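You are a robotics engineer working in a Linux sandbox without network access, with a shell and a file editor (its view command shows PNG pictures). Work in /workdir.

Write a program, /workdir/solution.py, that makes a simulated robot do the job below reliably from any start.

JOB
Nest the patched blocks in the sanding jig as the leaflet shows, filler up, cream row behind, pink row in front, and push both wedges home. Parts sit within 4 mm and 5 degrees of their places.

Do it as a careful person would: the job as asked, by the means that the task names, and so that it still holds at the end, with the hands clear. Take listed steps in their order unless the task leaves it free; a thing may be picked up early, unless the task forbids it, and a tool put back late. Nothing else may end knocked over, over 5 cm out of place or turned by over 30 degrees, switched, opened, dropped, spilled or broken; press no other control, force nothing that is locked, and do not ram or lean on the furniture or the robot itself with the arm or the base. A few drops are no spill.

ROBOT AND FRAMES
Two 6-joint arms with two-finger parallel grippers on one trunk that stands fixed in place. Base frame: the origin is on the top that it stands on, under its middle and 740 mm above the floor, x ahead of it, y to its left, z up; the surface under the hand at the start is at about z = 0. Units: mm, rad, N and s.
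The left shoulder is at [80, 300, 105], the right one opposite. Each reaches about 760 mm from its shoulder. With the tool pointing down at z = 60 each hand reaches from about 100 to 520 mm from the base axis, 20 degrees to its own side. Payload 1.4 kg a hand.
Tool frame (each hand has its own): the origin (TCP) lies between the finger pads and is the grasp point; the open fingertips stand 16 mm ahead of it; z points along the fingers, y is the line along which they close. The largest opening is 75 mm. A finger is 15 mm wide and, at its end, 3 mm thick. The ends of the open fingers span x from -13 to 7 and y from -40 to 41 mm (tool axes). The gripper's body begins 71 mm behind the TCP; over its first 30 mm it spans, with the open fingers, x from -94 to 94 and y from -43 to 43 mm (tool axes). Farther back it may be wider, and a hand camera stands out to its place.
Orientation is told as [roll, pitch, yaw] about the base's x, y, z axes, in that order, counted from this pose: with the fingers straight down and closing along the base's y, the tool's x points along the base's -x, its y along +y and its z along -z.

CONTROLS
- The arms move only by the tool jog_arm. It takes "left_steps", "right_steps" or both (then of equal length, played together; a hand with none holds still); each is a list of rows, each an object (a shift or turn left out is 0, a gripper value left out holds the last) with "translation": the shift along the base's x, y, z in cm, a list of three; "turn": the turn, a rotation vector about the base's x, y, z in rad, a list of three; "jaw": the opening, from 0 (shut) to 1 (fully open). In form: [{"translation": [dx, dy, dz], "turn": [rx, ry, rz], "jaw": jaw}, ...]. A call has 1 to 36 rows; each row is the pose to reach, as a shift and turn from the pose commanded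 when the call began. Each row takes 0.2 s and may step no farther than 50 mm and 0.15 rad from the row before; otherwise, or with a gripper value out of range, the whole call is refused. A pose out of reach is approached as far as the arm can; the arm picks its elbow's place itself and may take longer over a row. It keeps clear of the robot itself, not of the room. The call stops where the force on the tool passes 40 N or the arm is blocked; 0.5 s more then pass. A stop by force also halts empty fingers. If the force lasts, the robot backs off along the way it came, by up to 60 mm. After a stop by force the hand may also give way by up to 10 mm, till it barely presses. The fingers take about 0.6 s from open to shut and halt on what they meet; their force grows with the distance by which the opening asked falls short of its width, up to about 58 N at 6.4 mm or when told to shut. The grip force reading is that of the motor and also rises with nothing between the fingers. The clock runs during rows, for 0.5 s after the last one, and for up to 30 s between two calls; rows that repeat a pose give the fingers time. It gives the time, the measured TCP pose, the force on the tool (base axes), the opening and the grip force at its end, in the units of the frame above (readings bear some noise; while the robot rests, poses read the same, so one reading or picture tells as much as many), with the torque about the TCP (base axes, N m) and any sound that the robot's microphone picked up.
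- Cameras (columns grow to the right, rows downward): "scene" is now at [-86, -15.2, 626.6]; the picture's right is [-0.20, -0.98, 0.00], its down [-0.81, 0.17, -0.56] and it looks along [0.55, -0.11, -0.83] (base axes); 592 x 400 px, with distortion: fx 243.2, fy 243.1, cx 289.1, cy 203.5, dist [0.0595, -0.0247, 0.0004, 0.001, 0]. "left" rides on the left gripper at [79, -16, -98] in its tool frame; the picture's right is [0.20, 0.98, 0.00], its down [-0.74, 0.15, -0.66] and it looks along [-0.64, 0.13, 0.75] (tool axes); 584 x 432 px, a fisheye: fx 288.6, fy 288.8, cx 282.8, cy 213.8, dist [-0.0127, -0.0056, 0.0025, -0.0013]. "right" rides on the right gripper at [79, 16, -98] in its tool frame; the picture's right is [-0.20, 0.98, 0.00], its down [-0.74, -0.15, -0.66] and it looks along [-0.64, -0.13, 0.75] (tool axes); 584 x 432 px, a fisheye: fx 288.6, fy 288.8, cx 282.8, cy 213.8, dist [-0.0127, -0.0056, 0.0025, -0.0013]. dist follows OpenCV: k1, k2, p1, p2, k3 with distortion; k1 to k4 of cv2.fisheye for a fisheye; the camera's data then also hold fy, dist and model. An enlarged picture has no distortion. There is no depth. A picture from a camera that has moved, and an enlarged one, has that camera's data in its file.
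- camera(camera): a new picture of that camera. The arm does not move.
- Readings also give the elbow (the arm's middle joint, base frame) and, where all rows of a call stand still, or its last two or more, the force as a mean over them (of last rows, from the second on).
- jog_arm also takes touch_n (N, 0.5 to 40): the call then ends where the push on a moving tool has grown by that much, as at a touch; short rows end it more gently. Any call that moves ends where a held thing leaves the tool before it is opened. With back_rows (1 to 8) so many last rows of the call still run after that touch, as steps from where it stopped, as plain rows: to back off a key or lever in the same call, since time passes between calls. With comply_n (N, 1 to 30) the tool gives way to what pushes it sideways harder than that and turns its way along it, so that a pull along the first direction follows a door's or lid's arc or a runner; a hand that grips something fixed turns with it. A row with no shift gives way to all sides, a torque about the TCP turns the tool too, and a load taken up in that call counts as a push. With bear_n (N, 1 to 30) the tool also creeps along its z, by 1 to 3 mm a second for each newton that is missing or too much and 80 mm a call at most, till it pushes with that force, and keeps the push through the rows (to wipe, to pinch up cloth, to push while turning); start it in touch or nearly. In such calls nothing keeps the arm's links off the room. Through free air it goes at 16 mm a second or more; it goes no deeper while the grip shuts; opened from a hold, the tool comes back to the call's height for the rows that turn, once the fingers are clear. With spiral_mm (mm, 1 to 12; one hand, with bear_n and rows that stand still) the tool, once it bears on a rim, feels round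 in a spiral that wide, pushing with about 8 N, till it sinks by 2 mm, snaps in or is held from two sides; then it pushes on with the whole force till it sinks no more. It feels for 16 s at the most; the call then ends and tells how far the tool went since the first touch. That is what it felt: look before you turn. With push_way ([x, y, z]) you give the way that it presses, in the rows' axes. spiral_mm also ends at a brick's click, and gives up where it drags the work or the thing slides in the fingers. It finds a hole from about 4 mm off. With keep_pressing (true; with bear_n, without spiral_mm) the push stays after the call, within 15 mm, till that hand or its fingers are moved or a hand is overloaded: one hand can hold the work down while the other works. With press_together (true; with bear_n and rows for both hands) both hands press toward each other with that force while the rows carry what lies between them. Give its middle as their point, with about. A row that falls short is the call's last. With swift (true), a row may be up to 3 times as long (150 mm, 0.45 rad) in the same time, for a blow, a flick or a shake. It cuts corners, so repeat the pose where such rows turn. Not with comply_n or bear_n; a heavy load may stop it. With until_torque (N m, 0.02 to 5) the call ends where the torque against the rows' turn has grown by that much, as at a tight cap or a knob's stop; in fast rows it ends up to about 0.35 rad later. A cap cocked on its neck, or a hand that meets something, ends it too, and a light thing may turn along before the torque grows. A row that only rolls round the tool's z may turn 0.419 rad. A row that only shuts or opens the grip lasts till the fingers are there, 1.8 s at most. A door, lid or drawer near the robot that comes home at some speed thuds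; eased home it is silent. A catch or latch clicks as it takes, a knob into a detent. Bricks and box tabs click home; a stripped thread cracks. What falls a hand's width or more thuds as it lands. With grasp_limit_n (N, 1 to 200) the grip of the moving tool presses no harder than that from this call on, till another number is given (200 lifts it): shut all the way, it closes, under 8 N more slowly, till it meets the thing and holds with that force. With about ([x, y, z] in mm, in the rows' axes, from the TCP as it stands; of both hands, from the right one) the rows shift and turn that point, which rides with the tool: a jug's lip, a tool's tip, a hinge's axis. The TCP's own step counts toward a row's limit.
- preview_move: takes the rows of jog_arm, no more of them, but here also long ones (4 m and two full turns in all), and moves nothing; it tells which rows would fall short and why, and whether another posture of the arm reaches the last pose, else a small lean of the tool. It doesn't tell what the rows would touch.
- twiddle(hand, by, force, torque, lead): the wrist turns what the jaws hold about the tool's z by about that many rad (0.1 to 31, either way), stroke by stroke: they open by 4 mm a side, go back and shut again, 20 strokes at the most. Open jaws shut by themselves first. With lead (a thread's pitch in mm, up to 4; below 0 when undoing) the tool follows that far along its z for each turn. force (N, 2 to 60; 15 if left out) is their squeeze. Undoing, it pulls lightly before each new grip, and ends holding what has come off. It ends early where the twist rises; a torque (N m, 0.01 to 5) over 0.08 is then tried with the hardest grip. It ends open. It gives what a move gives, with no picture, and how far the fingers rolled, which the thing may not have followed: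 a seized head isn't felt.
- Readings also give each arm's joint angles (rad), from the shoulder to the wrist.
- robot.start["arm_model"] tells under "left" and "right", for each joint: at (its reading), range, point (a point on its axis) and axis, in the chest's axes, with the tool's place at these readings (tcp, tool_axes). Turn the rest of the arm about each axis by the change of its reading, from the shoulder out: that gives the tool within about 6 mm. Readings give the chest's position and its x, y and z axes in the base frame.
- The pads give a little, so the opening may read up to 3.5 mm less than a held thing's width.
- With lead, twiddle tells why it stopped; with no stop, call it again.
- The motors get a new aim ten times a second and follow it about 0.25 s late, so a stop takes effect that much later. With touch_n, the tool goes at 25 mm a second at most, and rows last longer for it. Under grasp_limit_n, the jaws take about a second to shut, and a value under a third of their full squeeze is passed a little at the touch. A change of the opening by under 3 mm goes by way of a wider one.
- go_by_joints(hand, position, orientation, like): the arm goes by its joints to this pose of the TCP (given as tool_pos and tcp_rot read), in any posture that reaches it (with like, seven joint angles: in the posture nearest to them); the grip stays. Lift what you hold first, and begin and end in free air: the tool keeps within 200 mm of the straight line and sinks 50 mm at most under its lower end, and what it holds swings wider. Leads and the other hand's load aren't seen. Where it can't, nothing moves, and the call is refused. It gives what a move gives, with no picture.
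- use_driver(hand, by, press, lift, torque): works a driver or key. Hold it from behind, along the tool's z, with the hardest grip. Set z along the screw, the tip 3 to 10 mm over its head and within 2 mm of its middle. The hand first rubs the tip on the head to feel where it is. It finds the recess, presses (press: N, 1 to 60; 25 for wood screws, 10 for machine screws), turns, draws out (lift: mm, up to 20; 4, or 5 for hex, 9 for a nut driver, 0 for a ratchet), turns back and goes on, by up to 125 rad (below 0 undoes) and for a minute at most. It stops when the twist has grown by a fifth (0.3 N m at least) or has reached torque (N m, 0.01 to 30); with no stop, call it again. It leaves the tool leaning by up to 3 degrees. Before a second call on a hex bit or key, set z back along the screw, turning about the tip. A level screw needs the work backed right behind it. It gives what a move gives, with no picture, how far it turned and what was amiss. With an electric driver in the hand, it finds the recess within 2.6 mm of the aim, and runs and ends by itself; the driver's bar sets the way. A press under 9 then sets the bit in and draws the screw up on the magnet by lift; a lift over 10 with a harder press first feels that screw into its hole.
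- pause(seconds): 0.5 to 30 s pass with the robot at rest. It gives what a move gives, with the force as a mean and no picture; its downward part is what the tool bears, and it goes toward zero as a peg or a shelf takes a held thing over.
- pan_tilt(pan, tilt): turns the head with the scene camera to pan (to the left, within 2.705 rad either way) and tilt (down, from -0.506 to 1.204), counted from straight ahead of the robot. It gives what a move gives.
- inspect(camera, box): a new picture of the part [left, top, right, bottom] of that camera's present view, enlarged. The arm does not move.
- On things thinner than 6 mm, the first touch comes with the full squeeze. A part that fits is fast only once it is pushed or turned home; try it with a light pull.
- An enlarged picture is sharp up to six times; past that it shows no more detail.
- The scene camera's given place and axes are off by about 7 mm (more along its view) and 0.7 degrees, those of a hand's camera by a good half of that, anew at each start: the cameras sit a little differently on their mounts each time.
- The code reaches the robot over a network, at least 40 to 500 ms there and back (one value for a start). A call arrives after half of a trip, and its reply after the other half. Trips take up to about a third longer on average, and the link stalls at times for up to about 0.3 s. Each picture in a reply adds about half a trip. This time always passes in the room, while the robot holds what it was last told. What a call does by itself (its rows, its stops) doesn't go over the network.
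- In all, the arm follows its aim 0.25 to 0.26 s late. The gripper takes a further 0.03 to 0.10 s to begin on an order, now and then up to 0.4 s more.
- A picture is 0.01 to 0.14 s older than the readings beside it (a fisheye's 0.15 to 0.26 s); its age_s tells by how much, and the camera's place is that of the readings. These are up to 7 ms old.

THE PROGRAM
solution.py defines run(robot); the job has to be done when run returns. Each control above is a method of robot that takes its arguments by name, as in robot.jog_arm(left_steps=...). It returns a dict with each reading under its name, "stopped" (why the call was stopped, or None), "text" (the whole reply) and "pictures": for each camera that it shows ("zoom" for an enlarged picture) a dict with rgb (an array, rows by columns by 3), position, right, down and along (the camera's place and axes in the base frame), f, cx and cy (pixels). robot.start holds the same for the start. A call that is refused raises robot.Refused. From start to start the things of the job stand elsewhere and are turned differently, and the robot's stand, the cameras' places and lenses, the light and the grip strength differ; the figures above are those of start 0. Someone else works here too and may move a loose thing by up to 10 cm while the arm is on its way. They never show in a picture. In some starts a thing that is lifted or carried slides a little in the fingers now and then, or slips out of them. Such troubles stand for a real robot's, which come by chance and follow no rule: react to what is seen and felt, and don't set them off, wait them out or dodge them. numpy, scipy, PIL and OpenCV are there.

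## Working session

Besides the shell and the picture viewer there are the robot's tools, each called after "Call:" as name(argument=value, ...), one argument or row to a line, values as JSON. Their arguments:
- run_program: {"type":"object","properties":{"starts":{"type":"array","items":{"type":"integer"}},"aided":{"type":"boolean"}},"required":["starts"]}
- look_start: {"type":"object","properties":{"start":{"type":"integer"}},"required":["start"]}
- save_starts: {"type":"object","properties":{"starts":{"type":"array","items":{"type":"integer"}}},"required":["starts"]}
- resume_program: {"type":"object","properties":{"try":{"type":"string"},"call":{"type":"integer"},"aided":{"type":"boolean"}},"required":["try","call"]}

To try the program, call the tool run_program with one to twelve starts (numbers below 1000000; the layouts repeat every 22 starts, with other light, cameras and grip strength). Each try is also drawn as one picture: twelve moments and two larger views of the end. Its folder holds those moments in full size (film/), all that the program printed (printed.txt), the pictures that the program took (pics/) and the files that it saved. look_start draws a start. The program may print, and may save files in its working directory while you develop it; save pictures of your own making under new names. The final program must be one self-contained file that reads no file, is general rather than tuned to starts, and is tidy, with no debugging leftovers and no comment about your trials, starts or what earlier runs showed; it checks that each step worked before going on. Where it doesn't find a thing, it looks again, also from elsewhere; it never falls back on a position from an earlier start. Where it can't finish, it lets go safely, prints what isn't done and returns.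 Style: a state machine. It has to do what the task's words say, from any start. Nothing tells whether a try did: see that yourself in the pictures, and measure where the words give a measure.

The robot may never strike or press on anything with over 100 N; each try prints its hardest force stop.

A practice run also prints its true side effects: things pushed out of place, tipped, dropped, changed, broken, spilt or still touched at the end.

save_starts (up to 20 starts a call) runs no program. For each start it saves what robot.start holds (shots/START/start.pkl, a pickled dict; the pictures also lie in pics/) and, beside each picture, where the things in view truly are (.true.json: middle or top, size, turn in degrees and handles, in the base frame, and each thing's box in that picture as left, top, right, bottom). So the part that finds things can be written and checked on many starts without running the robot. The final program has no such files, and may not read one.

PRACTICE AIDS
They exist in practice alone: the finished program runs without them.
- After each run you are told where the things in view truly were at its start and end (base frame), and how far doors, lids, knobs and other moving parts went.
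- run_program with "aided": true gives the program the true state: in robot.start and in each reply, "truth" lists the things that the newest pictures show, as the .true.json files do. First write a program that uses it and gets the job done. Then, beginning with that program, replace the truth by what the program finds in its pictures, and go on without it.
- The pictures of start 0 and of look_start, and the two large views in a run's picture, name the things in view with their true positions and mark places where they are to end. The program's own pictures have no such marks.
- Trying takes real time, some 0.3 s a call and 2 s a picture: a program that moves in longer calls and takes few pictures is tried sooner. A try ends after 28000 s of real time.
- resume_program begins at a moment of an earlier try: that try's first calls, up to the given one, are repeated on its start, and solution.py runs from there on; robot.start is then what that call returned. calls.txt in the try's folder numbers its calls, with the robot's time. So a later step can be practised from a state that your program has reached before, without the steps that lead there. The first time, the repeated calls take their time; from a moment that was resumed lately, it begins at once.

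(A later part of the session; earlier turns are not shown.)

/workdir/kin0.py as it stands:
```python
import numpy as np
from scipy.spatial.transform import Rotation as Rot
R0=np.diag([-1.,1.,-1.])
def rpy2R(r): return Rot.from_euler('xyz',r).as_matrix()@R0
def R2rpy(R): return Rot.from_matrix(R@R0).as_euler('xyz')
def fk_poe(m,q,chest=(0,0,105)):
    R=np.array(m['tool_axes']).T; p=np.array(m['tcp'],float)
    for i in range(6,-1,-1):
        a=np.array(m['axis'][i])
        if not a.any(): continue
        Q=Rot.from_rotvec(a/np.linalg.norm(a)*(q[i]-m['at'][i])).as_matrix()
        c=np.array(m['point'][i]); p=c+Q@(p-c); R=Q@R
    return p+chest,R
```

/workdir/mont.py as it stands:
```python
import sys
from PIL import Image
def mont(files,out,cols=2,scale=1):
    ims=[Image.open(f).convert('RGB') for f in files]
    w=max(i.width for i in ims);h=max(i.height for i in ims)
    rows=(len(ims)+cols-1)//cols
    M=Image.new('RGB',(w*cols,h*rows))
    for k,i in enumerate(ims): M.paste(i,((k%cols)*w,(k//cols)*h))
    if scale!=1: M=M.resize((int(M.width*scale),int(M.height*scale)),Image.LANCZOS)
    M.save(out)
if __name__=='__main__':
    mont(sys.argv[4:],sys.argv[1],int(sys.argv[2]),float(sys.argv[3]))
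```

```bash
cd /workdir; cat hv.py; cat fing.py; cat cal2.py; cat solution.py
```

```text
from fing import *
import ba,kin
from kin0 import rpy2R
D=dict(ba.D0);D.update(ba.unpack(pickle.load(open('ba0.pkl','rb')))[0])
def mk(name):
    pr=[prism(*p) for p in ba.part(name,D)]
    return Shape(pr[1:],plain=pr[:1]) if name=='jig' else Shape(pr)
SH={n:mk(n) for n in('jig','block','bar','wedge')}
FP=np.array([[5.9,-5.05,0.1,2.87,16],[6.,-17.5,0.07,5.32,2.05],[6.2,-29.8,0.9,7.6,-11.5],[6.4,-54.65,2.56,18.96,-39.3]])
FS={s:Shape(finger(FP[:,[0,0,1,2,3]],s,FP[:,4]),pitch=2) for s in(1,-1)}
for sh in FS.values(): sh.weights=np.where(sh.points[:,2]>-38,1.,0)
BODY=Shape([prism(box(-90,8,-64,64),-140,-56)]);BASE=Shape([prism(box(-55,7,-13,13),-60,-38)])
def fingers(o): return [Thing('f',FS[s],shift(0,s*o/2,0)) for s in(1,-1)]
def handview(p,h,M):
    v=View(pic(p['f']),M);o=p['r'][h+'_opening']
    for t in fingers(o)+[Thing('b',BODY,np.eye(4))]+[Thing('b',BASE,shift(0,s*(o/2+14),0)) for s in(1,-1)]: v.mask_out(t,4)
    return v
def draw(v,T,others=None):
    im=v.rgb.copy();im[v.masked>0]=im[v.masked>0]//2+np.array([0,0,80],'u1')
    for t in T:
        for u in v.edges(t,T)[1]: 
            x,y=np.rint(u).astype(int);im[y,x]=(0,255,0)
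    return im
def truth_things(run):
    L=pickle.load(open(run+'/log.pkl','rb'));d={}
    for l in L:
        for t in l[3].get('truth') or []:
            if t['name']!='leaflet': d[tuple(t['centre'])]=t
    return [Thing(t['name'],SH[t['name'].split()[-1]],planar(*t['centre'][:2],t['yaw']*DEG)) for t in d.values()]
if __name__=='__main__':
  out={};ims=[]
  for s in(0,1,6):
    run=f'runs/007_start{s}';P=run_pics(run);T=truth_things(run)
    V=[View(pic(p['f'])) for p in P if p['tag']=='survey']
    st=best_steps(V[0],T,T,V[0].pose[:3,3],grid(0,0,(15,5),(.03,15),(.03,15),(.03,15)),blur=1)[0]
    for v in V: v.pose=nudged(v.told,-st)
    fit_camera(V[:1],T,T,spread(10,10,2,2),(2,2,2));V[1].pose=V[0].pose
    fit_camera(V[1:],T,T,spread(10,10,2,2),(6,4,3,2,2));V[0].pose=V[1].pose
    print('scene err',step_between(V[1].told,V[1].pose)*[1,1,1,57.3,57.3,57.3])
    J=Thing('jig',SH['jig'],planar({0:483,1:475,6:470}[s],{0:-40,1:-50,6:-30}[s],0))
    for rg in(30,6):
        J.pose=nudged(J.pose,best_steps(V[0],[J],T,J.pose[:3,3],grid((rg,21),(rg,21),0,0,0,(rg/300,11)),blur=1)[0])
    fit_thing(V[1:],J,T,spread(10,.001,.001,3),(8,5,3,2,2));print('jig',J.pose[:2,3],yaw_of(J.pose)/DEG,[round(v.agreement(J,T)[0],2) for v in V])
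    for t in T: fit_thing(V[1:],t,T+[J],spread(1,.001,.001,1),(3,2))
    T=[J]+T;out[s]=dict(things=[(t.kind,t.pose) for t in T],scene=V[1].pose,views=[])
    for h in('left','right'):
        F=[(View(pic(p['f']),mount(h)),p['r'][h+'_opening']) for p in P if p['tag']==('finger',h) and p['name']=='camera']
        v,o=F[0];M=nudged(v.pose,-best_steps(v,fingers(o),fingers(o),np.zeros(3),grid((12,17),(9,13),(12,17),0,0,0),outline_only=True)[0])
        def eq(pose,reach):
            parts=[]
            for v,o in F: v.pose=pose;parts.append(edge_equations(v,fingers(o),fingers(o),pose[:3,3],reach,True))
            a,b,c=(np.concatenate(c) for c in zip(*parts));return -a,b,c
        M,_=refine(M,mount(h),spread(4,4,.3,.3),eq,(5,3,2,2))
        out[s][h]=M
        for p in P:
            if p['tag']!=('view',h):continue
            v=handview(p,h,M);tool=v.told@inverse(mount(h));v.pose=tool@M;pri=v.pose
            best=None
            for st in best_steps(v,T,T,v.pose[:3,3],grid(0,0,0,(.12,25),(.12,25),(.12,25)),count=3,blur=2.5):
                v.pose=nudged(pri,-st);C=fit_camera([v],T,T,spread(15,15,5,5),(10,8,6,4,3,2,2),prior=pri)
                a=[v.agreement(t,T) for t in T];sc=sum(x*n for x,n in a)/sum(n for x,n in a)
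                if best is None or sc>best[0]:best=(sc,v.pose,C)
            v.pose=best[1]
            out[s]['views'].append(dict(h=h,p=p,cam=v.pose,C=best[2],score=best[0],tool=tool))
            if len(out[s]['views'])%26 in(1,): ims.append(draw(v,T))
        W=[w for w in out[s]['views'] if w['h']==h]
        E=np.array([step_between(w['tool'],w['cam']@inverse(M))*[1,1,1,57.3,57.3,57.3] for w in W])
        print(h,np.array([w['score'] for w in W]),'\n',E.mean(0),E.std(0))
  pickle.dump(out,open('hv.pkl','wb'))
  Image.fromarray(np.vstack([np.hstack(ims[0::2]),np.hstack(ims[1::2])])).save('v/a.png')
import sys;sys.path.insert(0,'src')
from c_view import *
from data0 import run_pics,json,Image,pickle
np.set_printoptions(precision=2,suppress=True,linewidth=200)
def pic(f):
    d=json.load(open(f[:-4]+'.json'));d['rgb']=np.array(Image.open(f).convert('RGB'));return d
def mount(h):
    s=1 if h=='left' else -1;M=np.eye(4)
    M[:3,:3]=Rotation.from_matrix(np.array([[20.29*s,97.92,0],[-73.84,15.3*s,-65.68],[-64.32,13.33*s,75.4]]).T/100).as_matrix();M[:3,3]=78.7,-15.9*s,-97.5
    return M
Z=[16,0,-40,-60]
# per section: x near(outer), x near(inner), x far, y inner, y outer
F0=np.array([[5,5,-8,0,2.5],[6,6,-16,0,7.5],[6,6,-50,1.5,23],[5,5,-50,3,25.]])
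def finger(F,s,Z=Z):
    ring=lambda f,z:[(f[0],s*f[4],z),(f[1],s*f[3],z),(f[2],s*f[3],z),(f[2]*0.6+f[0]*0.4,s*f[4],z)]
    return [np.array([ring(F[i+1],Z[i+1]),ring(F[i],Z[i])]) for i in range(len(F)-1)]
if __name__=='__main__':
    ims=[]
    for s in (0,1,6):
        P=[p for p in run_pics(f'runs/007_start{s}') if p['tag'][0]=='finger' and p['name']=='camera']
        for p in (P[0],P[6]):
            h=p['tag'][1];v=View(pic(p['f']),mount(h));o=p['r'][h+'_opening'];im=(255*(v.rgb/255.)**0.55).astype('u1')
            for sd in(1,-1):
                t=Thing('f',Shape(finger(F0,sd)),shift(0,sd*o/2,0))
                for u in v.edges(t,outline_only=True)[1]: cv2.circle(im,tuple(np.rint(u).astype(int)),1,(0,255,0),-1)
            ims.append(im[130:380,70:520])
    Image.fromarray(np.vstack([np.hstack(ims[0::2]),np.hstack(ims[1::2])])).save('v/a.png')
from hv import *
out=pickle.load(open('hv2.pkl','rb'))
def FK(h,q):
    p,R=kin.fk(h,q);T=np.eye(4);T[:3,:3]=R;T[:3,3]=p;return T
def jac(h,q):
    T=FK(h,q);return np.stack([step_between(T,FK(h,q+np.eye(6)[i]*1e-5))/1e-5 for i in range(6)],1)
U=np.array([1,1,1,57.3,57.3,57.3])
def feats(h,q,qp,qc,T):
    J=jac(h,q);R=T[:3,:3];B=np.zeros((6,6));B[:3,:3]=R;B[3:,3:]=R
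    com=R@[-25,0,-95];g=(J[:3]+np.cross(J[3:].T,com).T)[2]
    p=T[:3,3]-[60,300*kin.SIDE[h],0];Ba=np.eye(6);Ba[:3,3:]=np.cross(np.eye(3),p).T
    A=kin.rz(-kin.SIDE[h]*q[0]);z=np.zeros(3)
    links=np.array([np.r_[A@kin.ry(q[1])[:,2],z],np.r_[A@kin.ry(q[1]+q[2]-.24)[:,2],z],np.r_[A[:,0],z],np.r_[A[:,1],z]]).T
    def rot(ax,c): return np.r_[np.cross(ax,p+[0,0,0]-c),ax]
    side=np.array([rot(A[:,0],np.array([0,0,105])),rot(A@kin.ry(q[1])[:,2],np.array([0,0,105])),rot(A@kin.ry(q[1]+q[2])[:,2],A@kin.ry(q[1])[:,2]*264+[0,0,105])]).T
    return dict(off=J*.03,tool=B/U*[1,1,1,.5,.5,.5],base=Ba/U*[1,1,1,.2,.2,.2],back=J*np.sign(q-qp)*.002,gain=J*(q-[-.3,.4,1.4,1.2,1.57,0])*.01,grav=J*g/[1,300,300,100,100,100]*.01,
      gsign=J[:,3:]*np.tanh(g[3:]/3)*.005,links=links,side=side*.004,lag=J*(qc-q)*1.,sin=np.c_[J*np.sin(q),J*np.cos(q)]*.01,sin2=np.c_[J*np.sin(2*q),J*np.cos(2*q)]*.005),g
sets=[]
for s in out:
  for h in('left','right'):
    W=[w for w in out[s]['views'] if w['h']==h];M=out[s][h];rows=[];E=[];E2=[];G=[];Q=[]
    for w in W:
        r=w['p']['r'];q=kin.six(r[h+'_joint angles']);T=w['tool'];qt=kin.ik(h,T[:3,3],T[:3,:3])
        true=shift(0,0,1.2)@w['cam']@inverse(M)
        E.append(step_between(T,true));E2.append(step_between(FK(h,q),true))
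        f,g=feats(h,q,kin.six(w['p']['prev'][h+'_joint angles']),kin.ik(h,*w['p']['cmd'][h]),T);rows.append(f);G.append(g);Q.append((q,kin.ik(h,true[:3,3],true[:3,:3])-q))
    sets.append((rows,np.array(E),np.array(E2),np.array(G),np.array(Q)))
def loo(model,k=1):
    R=[]
    for st in sets:
        Wt=U*[1,1,1,5,5,5]/.5;A=np.array([np.hstack([r[m] for m in model])*Wt[:,None] for r in st[0]]);b=st[k]*Wt
        for i in range(len(A)):
            m=np.arange(len(A))!=i;a=A[m].reshape(-1,A.shape[2]);x=np.linalg.solve(a.T@a+np.eye(a.shape[1]),a.T@b[m].ravel());R.append((b[i]-A[i]@x)/Wt*U)
    return np.sqrt(np.mean(np.square(R),0))
if __name__=='__main__':
    print(loo(['off']),loo(['off'],2))
    model=['off']
    for step in range(7):
        c={m:loo(model+[m],2) for m in sets[0][0][0] if m not in model};m=min(c,key=lambda m:np.sum((c[m]*[1,1,1,5,5,5])**2));model.append(m);print(model,c[m],loo(model,1))
    import matplotlib;matplotlib.use('Agg');import matplotlib.pyplot as plt
import numpy as np, pickle, time
from scipy.spatial.transform import Rotation as Rot
R0=np.diag([-1.,1.,-1.])
np.set_printoptions(precision=3,suppress=True,linewidth=200)
def rpy2R(r): return Rot.from_euler('xyz',r).as_matrix()@R0
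def R2rpy(R): return Rot.from_matrix(R@R0).as_euler('xyz')
LOG=[]
def strip(r):
    d={k:v for k,v in r.items() if k not in('pictures','text')}
    d['pictures']={c:{k:v for k,v in p.items() if k!='rgb'} for c,p in r.get('pictures',{}).items()}
    return d
class Dev:
    def __init__(s,robot):
        s.r=robot; s.last=robot.start
        s.cmd={h:[np.array(robot.start[h+'_tool_pos'],float),rpy2R(robot.start[h+'_tcp_rot'])] for h in('left','right')}
    def call(s,name,tag=None,**k):
        t=time.time()
        r=getattr(s.r,name)(**k)
        LOG.append((name,tag,k,strip(r),{h:(c[0].copy(),c[1].copy()) for h,c in s.cmd.items()},time.time()-t))
        if 'left_tool_pos' in r: s.last=r
        return r
    def rows(s,h,p,R,jaw=None,v=35,w=0.12,hold=0):
        p0,Ra=s.cmd[h]; d=np.array(p,float)-p0; rv=Rot.from_matrix(R@Ra.T).as_rotvec()
        n=int(max(1,np.ceil(np.linalg.norm(d)/v),np.ceil(np.linalg.norm(rv)/w)))
        rows=[dict(translation=list(d*(i+1)/n/10),turn=list(rv*(i+1)/n)) for i in range(n)]
        rows+=[dict(rows[-1]) for _ in range(hold)]
        if jaw is not None:
            for r in rows: r['jaw']=jaw
        return rows
    def go(s,h,p,rpy,jaw=None,v=35,w=0.12,hold=0,tag=None,quiet=False,**k):
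        R=rpy2R(rpy) if np.size(rpy)==3 else rpy
        rows=s.rows(h,p,R,jaw,v,w,hold)
        s.cmd[h]=[np.array(p,float),R]
        r=s.call('jog_arm',tag,**{h+'_steps':rows},**k)
        if not quiet: print(h,'t',r['t'],'cmd',np.array(p),'err',np.array(r[h+'_tool_pos'])-p,'rot',np.degrees(Rot.from_matrix(rpy2R(r[h+'_tcp_rot'])@R.T).as_rotvec()).round(2),'F',r[h+'_wrist_force'],r['stopped'],list(r['pictures']))
        return r
    def save(s): pickle.dump(LOG,open('log.pkl','wb'))
def rx(a): c,s=np.cos(a),np.sin(a); return np.array([[1,0,0],[0,c,-s],[0,s,c]])
def ry(a): c,s=np.cos(a),np.sin(a); return np.array([[c,0,s],[0,1,0],[-s,0,c]])
def rz(a): c,s=np.cos(a),np.sin(a); return np.array([[c,-s,0],[s,c,0],[0,0,1]])
SIDE={'left':1,'right':-1}
L1=264.;L2=np.hypot(245,60);BEND=np.arctan2(60,245);L3=74.;L4=166.25;OFF=44.
LO=np.array([-2.583,-1.536,0.035,-1.536,0.035,-2.059]);HI=np.array([3.019,2.059,3.054,1.536,3.107,2.059])
def six(q): return np.array([q[0],q[1],q[3],q[4],q[5],q[6]])
def fk(h,q):
    s=SIDE[h]; A=rz(-s*q[0]); up=np.array([0,0,1.])
    sh=np.array([60,300*s,105])+A@[20,0,0]
    el=sh+A@ry(q[1])@up*L1
    w1=el+A@ry(q[1]+q[2]-BEND)@up*L2
    B=A@ry(q[1]+q[2]+q[3]-np.pi)
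    w2=w1-B@up*L3
    C=B@rx(s*(q[4]-np.pi/2))@rz(s*q[5])@R0
    return w2+C@[OFF,0,L4],C
def ik(h,p,R):
    s=SIDE[h]; w2=np.asarray(p)-R@[OFF,0,L4]-[60,300*s,105]
    a=np.arctan2(w2[1],w2[0]); M=rz(-a)@R@R0
    b=np.arcsin(np.clip(-M[1,2],-1,1)); th=np.arctan2(M[0,2],M[2,2]); c=np.arctan2(M[1,0],M[1,1])
    r=np.hypot(w2[0],w2[1])-20+L3*np.sin(th); z=w2[2]+L3*np.cos(th)
    d=np.hypot(r,z); ce=(d*d-L1*L1-L2*L2)/(2*L1*L2)
    if abs(ce)>1: return None
    e=np.arccos(ce); q2=np.arctan2(r,z)-np.arctan2(L2*np.sin(e),L1+L2*np.cos(e))
    return np.array([-s*a,q2,e+BEND,th+np.pi-q2-e-BEND,np.pi/2+s*b,s*c])
def ok(q,m=0.03): return q is not None and (q>LO+m).all() and (q<HI-m).all()
def jgo(d,h,q1,jaw=None,tag=None):
    q0=ik(h,*d.cmd[h]); n=1
    while True:
        P=[fk(h,q0+(q1-q0)*k/n) for k in range(n+1)]
        if all(np.linalg.norm(a[0]-b[0])<45 and Rot.from_matrix(a[1]@b[1].T).magnitude()<0.14 for a,b in zip(P,P[1:])): break
        n+=1
    for k in range(1,n+1,18):
        p0,Ra=d.cmd[h]
        rows=[dict(translation=list((p-p0)/10),turn=list(Rot.from_matrix(R@Ra.T).as_rotvec())) for p,R in P[k:k+18]]
        if jaw is not None:
            for r in rows:r['jaw']=jaw
        d.cmd[h]=list(P[k:k+18][-1])
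        r=d.call('jog_arm',tag,**{h+'_steps':rows})
    print(h,(six(r[h+'_joint angles'])-q1).round(4),r['stopped'])
def run(robot):
    d=Dev(robot); rng=np.random.default_rng(1)
    LOG.append(('start',None,{},strip(robot.start),{},0))
    park={h:np.array([-1.2,-0.3,1.9,1.2,np.pi/2,0]) for h in SIDE}
    for h in SIDE:
        for jaw in (1,0.48,0.25,0):
            d.go(h,*d.cmd[h],jaw=jaw,hold=3,quiet=True)
            d.call('camera',('finger',h),camera=h)
            d.call('inspect',('finger',h),camera=h,box=[170,130,414,300])
        jgo(d,h,park[h],jaw=1)
    d.call('camera','survey',camera='scene')
    for x in(90,220,350):
        for y in(115,205):
            d.call('inspect','survey',camera='scene',box=[x,y,x+148,y+100])
    for h in SIDE:
        s=SIDE[h];k=0
        while k<26:
            p=np.array([rng.uniform(230,480),s*rng.uniform(-30,330),rng.uniform(95,170)])
            R=rz(-s*rng.uniform(-0.3,1.9))@ry(-rng.uniform(0,0.55)*(rng.random()<0.6))@rx(rng.normal()*0.08)@R0
            q=ik(h,p,R)
            if not ok(q,0.06): continue
            c=p+R@[79,0,-98];a=R@[-0.64,0,0.75];hit=c-a*c[2]/a[2]
            if not(280<hit[0]<500 and abs(hit[1]+20)<230): continue
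            k+=1
            jgo(d,h,q)
            d.call('camera',('view',h),camera=h)
        jgo(d,h,park[h])
    d.save()
```

```bash
cd /workdir; cat vis0.py; cat data0.py; cat ba.py | head -70; ls shots/0 shots/0/pics runs/007_start0 | head -40; cat shots/0/pics/000_scene.true.json | head -c 2500
```

```text
import numpy as np, cv2, json
from PIL import Image
from kin import rz,rx,ry
from scipy.spatial.transform import Rotation as Rot
class Cam:
    def __init__(s,d,rgb=None):
        s.rgb=d.get('rgb') if rgb is None else rgb
        s.p=np.array(d['position'],float); R=np.array([d['right'],d['down'],d['along']],float).T
        s.R=Rot.from_matrix(R).as_matrix()
        s.f=np.array([d['f'],d.get('fy',d['f'])]); s.c=np.array([d['cx'],d['cy']]); s.model=d.get('model'); s.k=d.get('dist')
    def proj(s,P,p=None,R=None):
        X=(P-(s.p if p is None else p))@(s.R if R is None else R)
        if s.model=='fisheye':
            r=np.hypot(X[...,0],X[...,1])+1e-9; t=np.arctan2(r,X[...,2]); t2=t*t;k=s.k
            u=X[...,:2]*(t*(1+t2*(k[0]+t2*(k[1]+t2*(k[2]+t2*k[3]))))/r)[...,None]
        else:
            u=X[...,:2]/np.maximum(X[...,2:],1e-3)
            if s.model=='radial':
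                k=s.k;x,y=u[...,0],u[...,1];r2=x*x+y*y;g=1+r2*(k[0]+r2*(k[1]+r2*k[4]))
                u=np.stack([x*g+2*k[2]*x*y+k[3]*(r2+2*x*x),y*g+k[2]*(r2+2*y*y)+2*k[3]*x*y],-1)
        return u*s.f+s.c
def load(f):
    return Cam(json.load(open(f[:-4]+'.json')),np.array(Image.open(f).convert('RGB')))
def ortho(c,x0,x1,y0,y1,z,res):
    X,Y=np.meshgrid(np.arange(x1,x0,-res),np.arange(y1,y0,-res),indexing='ij')
    u=c.proj(np.stack([X,Y,X*0+z],-1)).astype('f4')
    return cv2.remap(c.rgb,u[...,0],u[...,1],cv2.INTER_LINEAR)

def planes(poly,z0,z1):
    poly=np.asarray(poly,float); d=np.roll(poly,-1,0)-poly
    if np.sum(poly[:,0]*np.roll(poly[:,1],-1)-poly[:,1]*np.roll(poly[:,0],-1))<0: d=-d
    n=np.c_[d[:,1],-d[:,0],0*d[:,0]]; n/=np.linalg.norm(n,axis=1)[:,None]
    return np.r_[n,[[0,0,1],[0,0,-1]]],np.r_[(n[:,:2]*poly).sum(1),z1,-z0]
def hidden(eye,P,N,D,shrink=0.15):
    a=N@eye-(D-shrink); b=P@N.T-(D-shrink); den=a-b
    den=np.where(abs(den)<1e-9,1e-9,den); t=a/den
    lo=np.where(den>0,t,0).max(1); hi=np.where(den<0,t,1).min(1)
    return np.maximum(lo,0)<np.minimum(hi,1)
def search(img,u,n,rng,step=0.5):
    s=np.arange(-rng-1,rng+1.01,step); t=np.c_[-n[:,1],n[:,0]]; prof=0
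    for k in(-1.5,0,1.5):
        q=(u[:,None]+n[:,None]*s[None,:,None]+k*t[:,None]).astype('f4')
        prof=prof+cv2.remap(img,q[...,0],q[...,1],cv2.INTER_LINEAR,borderMode=cv2.BORDER_REPLICATE)/3
    g=np.linalg.norm(prof[:,2:]-prof[:,:-2],axis=2); s=s[1:-1]
    k=np.argmax((g*np.exp(-0.5*(s/rng)**2))[:,1:-1],1)+1; i=np.arange(len(u))
    for _ in range(3):
        k=np.clip(k+(g[i,k+1]>g[i,k])*1-((g[i,k-1]>g[i,k])&~(g[i,k+1]>g[i,k]))*1,1,len(s)-2)
    a,b,c=g[i,k-1],g[i,k],g[i,k+1]
    return s[k]+step*np.clip(0.5*(a-c)/np.minimum(a-2*b+c,-1e-6),-1,1),b
def rays(c,u):
    m=(np.asarray(u,float)-c.c)/c.f
    if c.model=='fisheye':
        r=np.linalg.norm(m,axis=-1,keepdims=True)+1e-12;t=r.copy();k=c.k
        for _ in range(6): t=r/(1+t*t*(k[0]+t*t*(k[1]+t*t*(k[2]+t*t*k[3]))))
        return np.concatenate([m/r*np.sin(t),np.cos(t)],-1)
    v=np.concatenate([m,np.ones_like(m[...,:1])],-1);return v/np.linalg.norm(v,axis=-1,keepdims=True)
from vis0 import *
import glob,pickle
from kin import *
from kin0 import rpy2R
def run_pics(run):
    L=pickle.load(open(run+'/log.pkl','rb'));fs=sorted(glob.glob(run+'/pics/*.png'))[3:];out=[];k=0;last=L[0][3];prev=None
    for name,tag,kw,r,cmd,dt in L[1:]:
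        if 'left_tool_pos' in r: prev,last=last,r
        if name in('camera','inspect'):
            out.append(dict(tag=tag,name=name,f=fs[k],r=last,prev=prev,cmd=cmd,truth=r.get('truth')));k+=1
    assert k==len(fs)
    return out
from vis0 import *
import glob,sys,pickle
from scipy.optimize import least_squares
np.set_printoptions(precision=2,suppress=True,linewidth=200)
D0=dict(tb=12,hf=16,ht=16,hc=16,fw=20,Yo=190,Yi=172,rl=107,t0=2,t1=34,t2=58,t3=90,la=165,lb=133.5,ra=134.5,rb=165,cf=158,cl=127.5,cr=137,c1l=125,c1r=65,c2l=-45,c2r=-105,bY=198,bB=24,bF=192,
  bl=42,bt=6,bw=18,bh=31,wl=50,wt=14,wh=14,wm=28,ww=19,wz=24,al=171,aw=10,az=20)
def jig(d):
    box=lambda x0,x1,y0,y1:[(x0,y0),(x1,y0),(x1,y1),(x0,y1)]
    tb=d['tb'];P=[(box(-d['bF'],d['bB'],-d['bY'],d['bY']),0,tb),(box(0,d['fw'],-d['Yo'],d['Yo']),tb,tb+d['hf'])]
    for s in(1,-1):P.append((box(-d['rl'],0,s*d['Yi'],s*d['Yo']),tb,tb+d['hf']))
    for a,b in((d['t0'],d['t1']),(d['t2'],d['t3'])):
        P.append(([(-a,d['Yi']),(-a,d['la']),(-b,d['lb']),(-b,d['Yi'])],tb,tb+d['ht']))
        P.append(([(-a,-d['Yi']),(-a,-d['ra']),(-b,-d['rb']),(-b,-d['Yi'])],tb,tb+d['ht']))
    for l,r in((d['c1l'],d['c1r']),(d['c2l'],d['c2r'])):
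        P.append(([(-d['cf'],l),(-d['cl'],l),(-d['cr'],r),(-d['cf'],r)],tb,tb+d['hc']))
    return P
def part(name,d):
    if name=='jig': return jig(d)
    if 'block' in name: return [([(-d['bl'],-d['bw']),(d['bl'],-d['bw']),(d['bt'],d['bw']),(-d['bt'],d['bw'])],0,d['bh'])]
    if 'bar' in name: return [([(-d['al'],-d['aw']),(d['al'],-d['aw']),(d['al'],d['aw']),(-d['al'],d['aw'])],0,d['az'])]
    l,w=d['wl'],d['ww']
    return [([(-l,w),(-l,w-d['wt']),(l-d['wh'],w-d['wm']),(l-d['wh'],w)],0,d['wz']),([(l-d['wh'],w),(l-d['wh'],-w),(l,-w),(l,w)],0,d['wz'])]
def segs(prs):
    S=[]
    for poly,z0,z1 in prs:
        for i in range(len(poly)):
            a,b=poly[i],poly[(i+1)%len(poly)]
            S+=[[(*a,z1),(*b,z1)],[(*a,z0),(*b,z0)],[(*a,z0),(*a,z1)]]
    return np.array(S,float)
def place(P,pose): return P@rz(pose[2]).T+[pose[0],pose[1],0]
truth={}
for c in ['scene','left','right']:
    for t in json.load(open(f'shots/0/pics/000_{c}.true.json'))['things']:
        if t['name']!='leaflet':truth[tuple(t['centre'])]=t
truth[0]=dict(name='cream block',centre=[167,-401,16],yaw=61)
names=['jig']+[t['name'] for t in truth.values()]
T0=np.array([[480,-39,-0.009]]+[[t['centre'][0],t['centre'][1],np.radians(t['yaw'])] for t in truth.values()])
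keys=list(D0)
cams=[load(f) for f in sorted(glob.glob('runs/005_start0/pics/*zoom.png'))]; grp=[0]*len(cams)
def unpack(x):
    d=dict(zip(keys,x[:len(keys)]));k=len(keys);T=x[k:k+T0.size].reshape(-1,3);return d,T,x[k+T0.size:].reshape(-1,6)
def allsegs(d,T): return np.concatenate([place(segs(part(n,d)),t) for n,t in zip(names,T)])
def campose(c,e): return c.p+e[:3],Rot.from_rotvec(e[3:]/1000).as_matrix()@c.R
def gather(x,rng):
    d,T,C=unpack(x);S=allsegs(d,T);L=np.linalg.norm(S[:,1]-S[:,0],axis=1)
    idx=np.concatenate([np.full(int(max(1,l//3)),i) for i,l in enumerate(L)]);fr=np.concatenate([(np.arange(int(max(1,l//3)))+.5)/int(max(1,l//3)) for l in L])
    P=S[idx,0]+(S[idx,1]-S[idx,0])*fr[:,None];tan=(S[idx,1]-S[idx,0])/L[idx,None]
    pl=[planes(place(np.c_[po,np.zeros(len(po))],t)[:,:2],a,b) for n,t in zip(names,T) for po,a,b in part(n,d)]
    obs=[]
    for c,g in zip(cams,grp):
        p,R=campose(c,C[g]);u=c.proj(P,p,R);h,w=c.rgb.shape[:2]
        m=(u[:,0]>5)&(u[:,0]<w-6)&(u[:,1]>5)&(u[:,1]<h-6)&((P-p)@R[:,2]>0)
        for N,D in pl: m[m]&=~hidden(p,P[m],N,D)
        if not hasattr(c,'img'):
            c.img=cv2.GaussianBlur(c.rgb.astype('f4'),(0,0),0.7); v=cv2.GaussianBlur(c.rgb,(0,0),1.5).astype(int)
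            c.bad=cv2.dilate(cv2.morphologyEx(((v[...,2]>=v[...,0])&(v.max(2)<110)).astype('u1'),cv2.MORPH_OPEN,np.ones((7,7))),np.ones((13,13)))
        m[m]&=c.bad[u[m,1].astype(int),u[m,0].astype(int)]==0
        if not m.any(): obs.append(None);continue
        t=c.proj(P[m]+tan[m]*.5,p,R)-u[m];n=np.c_[-t[:,1],t[:,0]]/np.linalg.norm(t,axis=1)[:,None]
        s,gr=search(c.img,u[m],n,rng);k=gr>6
        obs.append((idx[m][k],fr[m][k],(u[m]+n*s[:,None])[k],n[k],np.minimum(1,gr[k]/20)*np.where(idx[m][k]%3==1,0.35,1)))
    return obs
def res(x,obs,prior):
    d,T,C=unpack(x);S=allsegs(d,T);r=[]
    for c,g,o in zip(cams,grp,obs):
        if o is None: continue
        i,f,u,n,w=o;P=S[i,0]+(S[i,1]-S[i,0])*f[:,None]
        r.append(((c.proj(P,*campose(c,C[g]))-u)*n).sum(1)*w)
    return np.concatenate(r+[(x-x0)/prior])
def solve(x,rng,prior,n=2):
runs/007_start0:
calls.txt
film
film.png
log.pkl
pics
printed.txt
solution.py

shots/0:
pics
start.pkl

shots/0/pics:
000_left.json
000_left.png
000_left.true.json
000_right.json
000_right.png
000_right.true.json
000_scene.json
000_scene.png
000_scene.true.json
{"time_s": 0.0, "things": [{"name": "patched cream block", "centre": [240.0, 245.0, 16.0], "size": [84.0, 36.0, 31.0], "yaw": -109.0, "tilt": 0, "foot_top_z": [0.0, 31.0], "box": [148, 240, 183, 260]}, {"name": "patched cream block", "centre": [339.0, 340.0, 16.0], "size": [84.0, 36.0, 31.0], "yaw": -102.0, "tilt": 0, "foot_top_z": [0.0, 31.0], "box": [115, 215, 152, 232]}, {"name": "patched cream block", "centre": [341.0, -294.0, 16.0], "size": [84.0, 36.0, 31.0], "yaw": -65.0, "tilt": 0, "foot_top_z": [0.0, 31.0], "box": [341, 181, 362, 201]}, {"name": "patched cream block", "centre": [508.0, 249.0, 16.0], "size": [84.0, 36.0, 31.0], "yaw": 137.0, "tilt": 0, "foot_top_z":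 [0.0, 31.0], "box": [157, 161, 180, 184]}, {"name": "patched cream block", "centre": [560.0, -449.0, 16.0], "size": [84.0, 36.0, 31.0], "yaw": -130.0, "tilt": 0, "foot_top_z": [0.0, 31.0], "box": [355, 133, 379, 146]}, {"name": "patched pink block", "centre": [249.0, -268.0, 16.0], "size": [84.0, 36.0, 31.0], "yaw": 74.0, "tilt": 0, "foot_top_z": [0.0, 31.0], "box": [334, 206, 364, 223]}, {"name": "patched pink block", "centre": [200.0, 355.0, 16.0], "size": [84.0, 36.0, 31.0], "yaw": 73.0, "tilt": 0, "foot_top_z": [0.0, 31.0], "box": [109, 261, 144, 280]}, {"name": "patched pink block", "centre": [414.0, -470.0, 16.0], "size": [84.0, 36.0, 31.0], "yaw": -29.0, "tilt": 0, "foot_top_z": [0.0, 31.0], "box": [383, 157, 394, 177]}, {"name": "patched pink block", "centre": [412.0, 231.0, 16.0], "size": [84.0, 36.0, 31.0], "yaw": 97.0, "tilt": 0, "foot_top_z": [0.0, 31.0], "box": [161, 186, 192, 205]}, {"name": "patched pink block", "centre": [443.0, -357.0, 16.0], "size": [84.0, 36.0, 31.0], "yaw": 63.0, "tilt": 0, "foot_top_z": [0.0, 31.0], "box": [343, 154, 370, 171]}, {"name": "patched pink block", "centre": [427.0, 361.0, 16.0], "size": [84.0, 36.0, 31.0], "yaw": -65.0, "tilt": 0, "foot_top_z": [0.0, 31.0], "box": [117, 192, 151, 214]}, {"name": "clamp bar", "centre": [119.0, 9.0, 10.0], "size": [342.0, 20.0, 20.0], "yaw": -95.0, "tilt": 0, "foot_top_z": [0.0, 20.0], "box": [193, 265, 330, 288]}, {"name": "clamp bar", "centre": [239.0, -13.0, 10.0], "size": [342.0, 20.0, 20.0], "yaw": -87.0, "tilt": 0, "foot_top_z": [0.0, 20.0], "box": [202, 216, 323, 252]}, {"name": "red wedge", "centre": [570.0, 103.0, 12.0], "size": [100.0, 38.0, 24.0], "yaw": -96.0, "tilt": 0, "foot_top_z": [0.0, 24.0], "box": [203, 149, 234, 161]}, {"name": "red wedge", "centre": [530.0, -320.0, 12.0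], "size": [100.
```

View /workdir/start0/pics/000_scene.png

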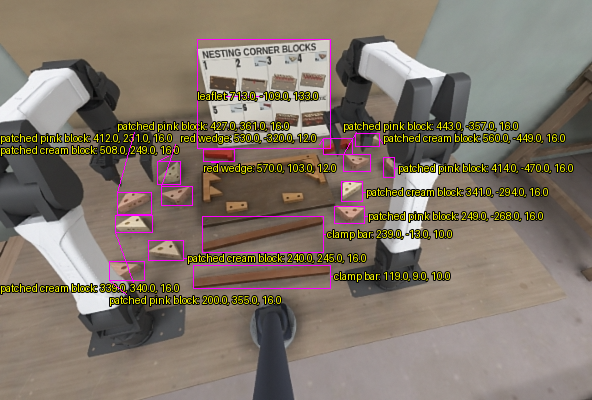

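```bash
cd /workdir; ls runs/007_start0/pics | head -40; python3 mont.py v/a.png 2 1 runs/007_start0/pics/0{19,22,24,26,30,60}*.png 2>&1 | tail -2; python3 mont.py v/b.png 4 0.75 shots/{1,2,3,4,5,6,7,8,9,10,11,12,13,14,15,16,17,18,19}/pics/000_scene.png; ls runs/002_start0/pics runs/004_start0/pics runs/005_start0/pics runs/006_start0/pics | head -150 | tr '\n' ' '
```

```text
000_left.json
000_left.png
000_right.json
000_right.png
000_scene.json
000_scene.png
002_left.json
002_left.png
003_zoom.json
003_zoom.png
005_left.json
005_left.png
006_zoom.json
006_zoom.png
009_left.json
009_left.png
010_zoom.json
010_zoom.png
012_left.json
012_left.png
014_zoom.json
014_zoom.png
017_right.json
017_right.png
019_zoom.json
019_zoom.png
021_right.json
021_right.png
022_zoom.json
022_zoom.png
025_right.json
025_right.png
026_zoom.json
026_zoom.png
028_right.json
028_right.png
029_zoom.json
029_zoom.png
032_scene.json
032_scene.png
    fp = builtins.open(filename, "rb")
FileNotFoundError: [Errno 2] No such file or directory: 'runs/007_start0/pics/024*.png'
runs/002_start0/pics: 000_left.json 000_left.png 000_right.json 000_right.png 000_scene.json 000_scene.png 001_zoom.json 001_zoom.png 002_zoom.json 002_zoom.png 003_zoom.json 003_zoom.png 004_zoom.json 004_zoom.png 005_zoom.json 005_zoom.png 006_zoom.json 006_zoom.png 007_zoom.json 007_zoom.png 008_zoom.json 008_zoom.png  runs/004_start0/pics: 000_left.json 000_left.png 000_right.json 000_right.png 000_scene.json 000_scene.png 002_right.json 002_right.png 004_right.json 004_right.png 005_zoom.json 005_zoom.png 007_zoom.json 007_zoom.png 008_zoom.json 008_zoom.png 010_right.json 010_right.png 011_zoom.json 011_zoom.png 012_zoom.json 012_zoom.png 013_zoom.json 013_zoom.png 016_right.json 016_right.png 017_zoom.json 017_zoom.png 018_zoom.json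 018_zoom.png 019_zoom.json 019_zoom.png 022_right.json 022_right.png 023_zoom.json 023_zoom.png 024_zoom.json 024_zoom.png 025_zoom.json 025_zoom.png 027_right.json 027_right.png 028_zoom.json 028_zoom.png 029_zoom.json 029_zoom.png 031_zoom.json 031_zoom.png 034_right.json 034_right.png 035_zoom.json 035_zoom.png 036_zoom.json 036_zoom.png 037_zoom.json 037_zoom.png 039_right.json 039_right.png 040_zoom.json 040_zoom.png 041_zoom.json 041_zoom.png 043_zoom.json 043_zoom.png 045_right.json 045_right.png 048_zoom.json 048_zoom.png 049_zoom.json 049_zoom.png  runs/005_start0/pics: 000_left.json 000_left.png 000_right.json 000_right.png 000_scene.json 000_scene.png 002_right.json 002_right.png 004_right.json 004_right.png 008_zoom.json 008_zoom.png 009_zoom.json 009_zoom.png 011_zoom.json 011_zoom.png 012_zoom.json 012_zoom.png 013_zoom.json 013_zoom.png 014_zoom.json 014_zoom.png 015_zoom.json 015_zoom.png 016_zoom.json 016_zoom.png 017_zoom.json 017_zoom.png 018_zoom.json 018_zoom.png 019_zoom.json 019_zoom.png 020_zoom.json 020_zoom.png 022_zoom.json 022_zoom.png  runs/006_start0/pics: 000_left.json 000_left.png 000_right.json 000_right.png 000_scene.json 000_scene.png 003_zoom.json 003_zoom.png 004_zoom.json 004_zoom.png 006_zoom.json 006_zoom.png 007_zoom.json 007_zoom.png 008_zoom.json 
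```

```bash
cd /workdir; ls runs/007_start0/pics/*.png | sed -n 18,40p | tr '\n' ' '; F=$(ls runs/007_start0/pics/*.png | sed -n '20p;22p;25p;28p;30p;60p'); python3 mont.py v/a.png 3 1 $F; python3 mont.py v/b.png 4 0.8 shots/{1,2,3,4,5,6,7,8,9,10,11,12,13,14,15,16,17,18,19}/pics/000_scene.png
```

```text
runs/007_start0/pics/028_right.png runs/007_start0/pics/029_zoom.png runs/007_start0/pics/032_scene.png runs/007_start0/pics/033_zoom.png runs/007_start0/pics/034_zoom.png runs/007_start0/pics/035_zoom.png runs/007_start0/pics/036_zoom.png runs/007_start0/pics/037_zoom.png runs/007_start0/pics/038_zoom.png runs/007_start0/pics/042_left.png runs/007_start0/pics/044_left.png runs/007_start0/pics/047_left.png runs/007_start0/pics/049_left.png runs/007_start0/pics/051_left.png runs/007_start0/pics/054_left.png runs/007_start0/pics/056_left.png runs/007_start0/pics/058_left.png runs/007_start0/pics/061_left.png runs/007_start0/pics/064_left.png runs/007_start0/pics/066_left.png runs/007_start0/pics/068_left.png runs/007_start0/pics/071_left.png runs/007_start0/pics/073_left.png 
```

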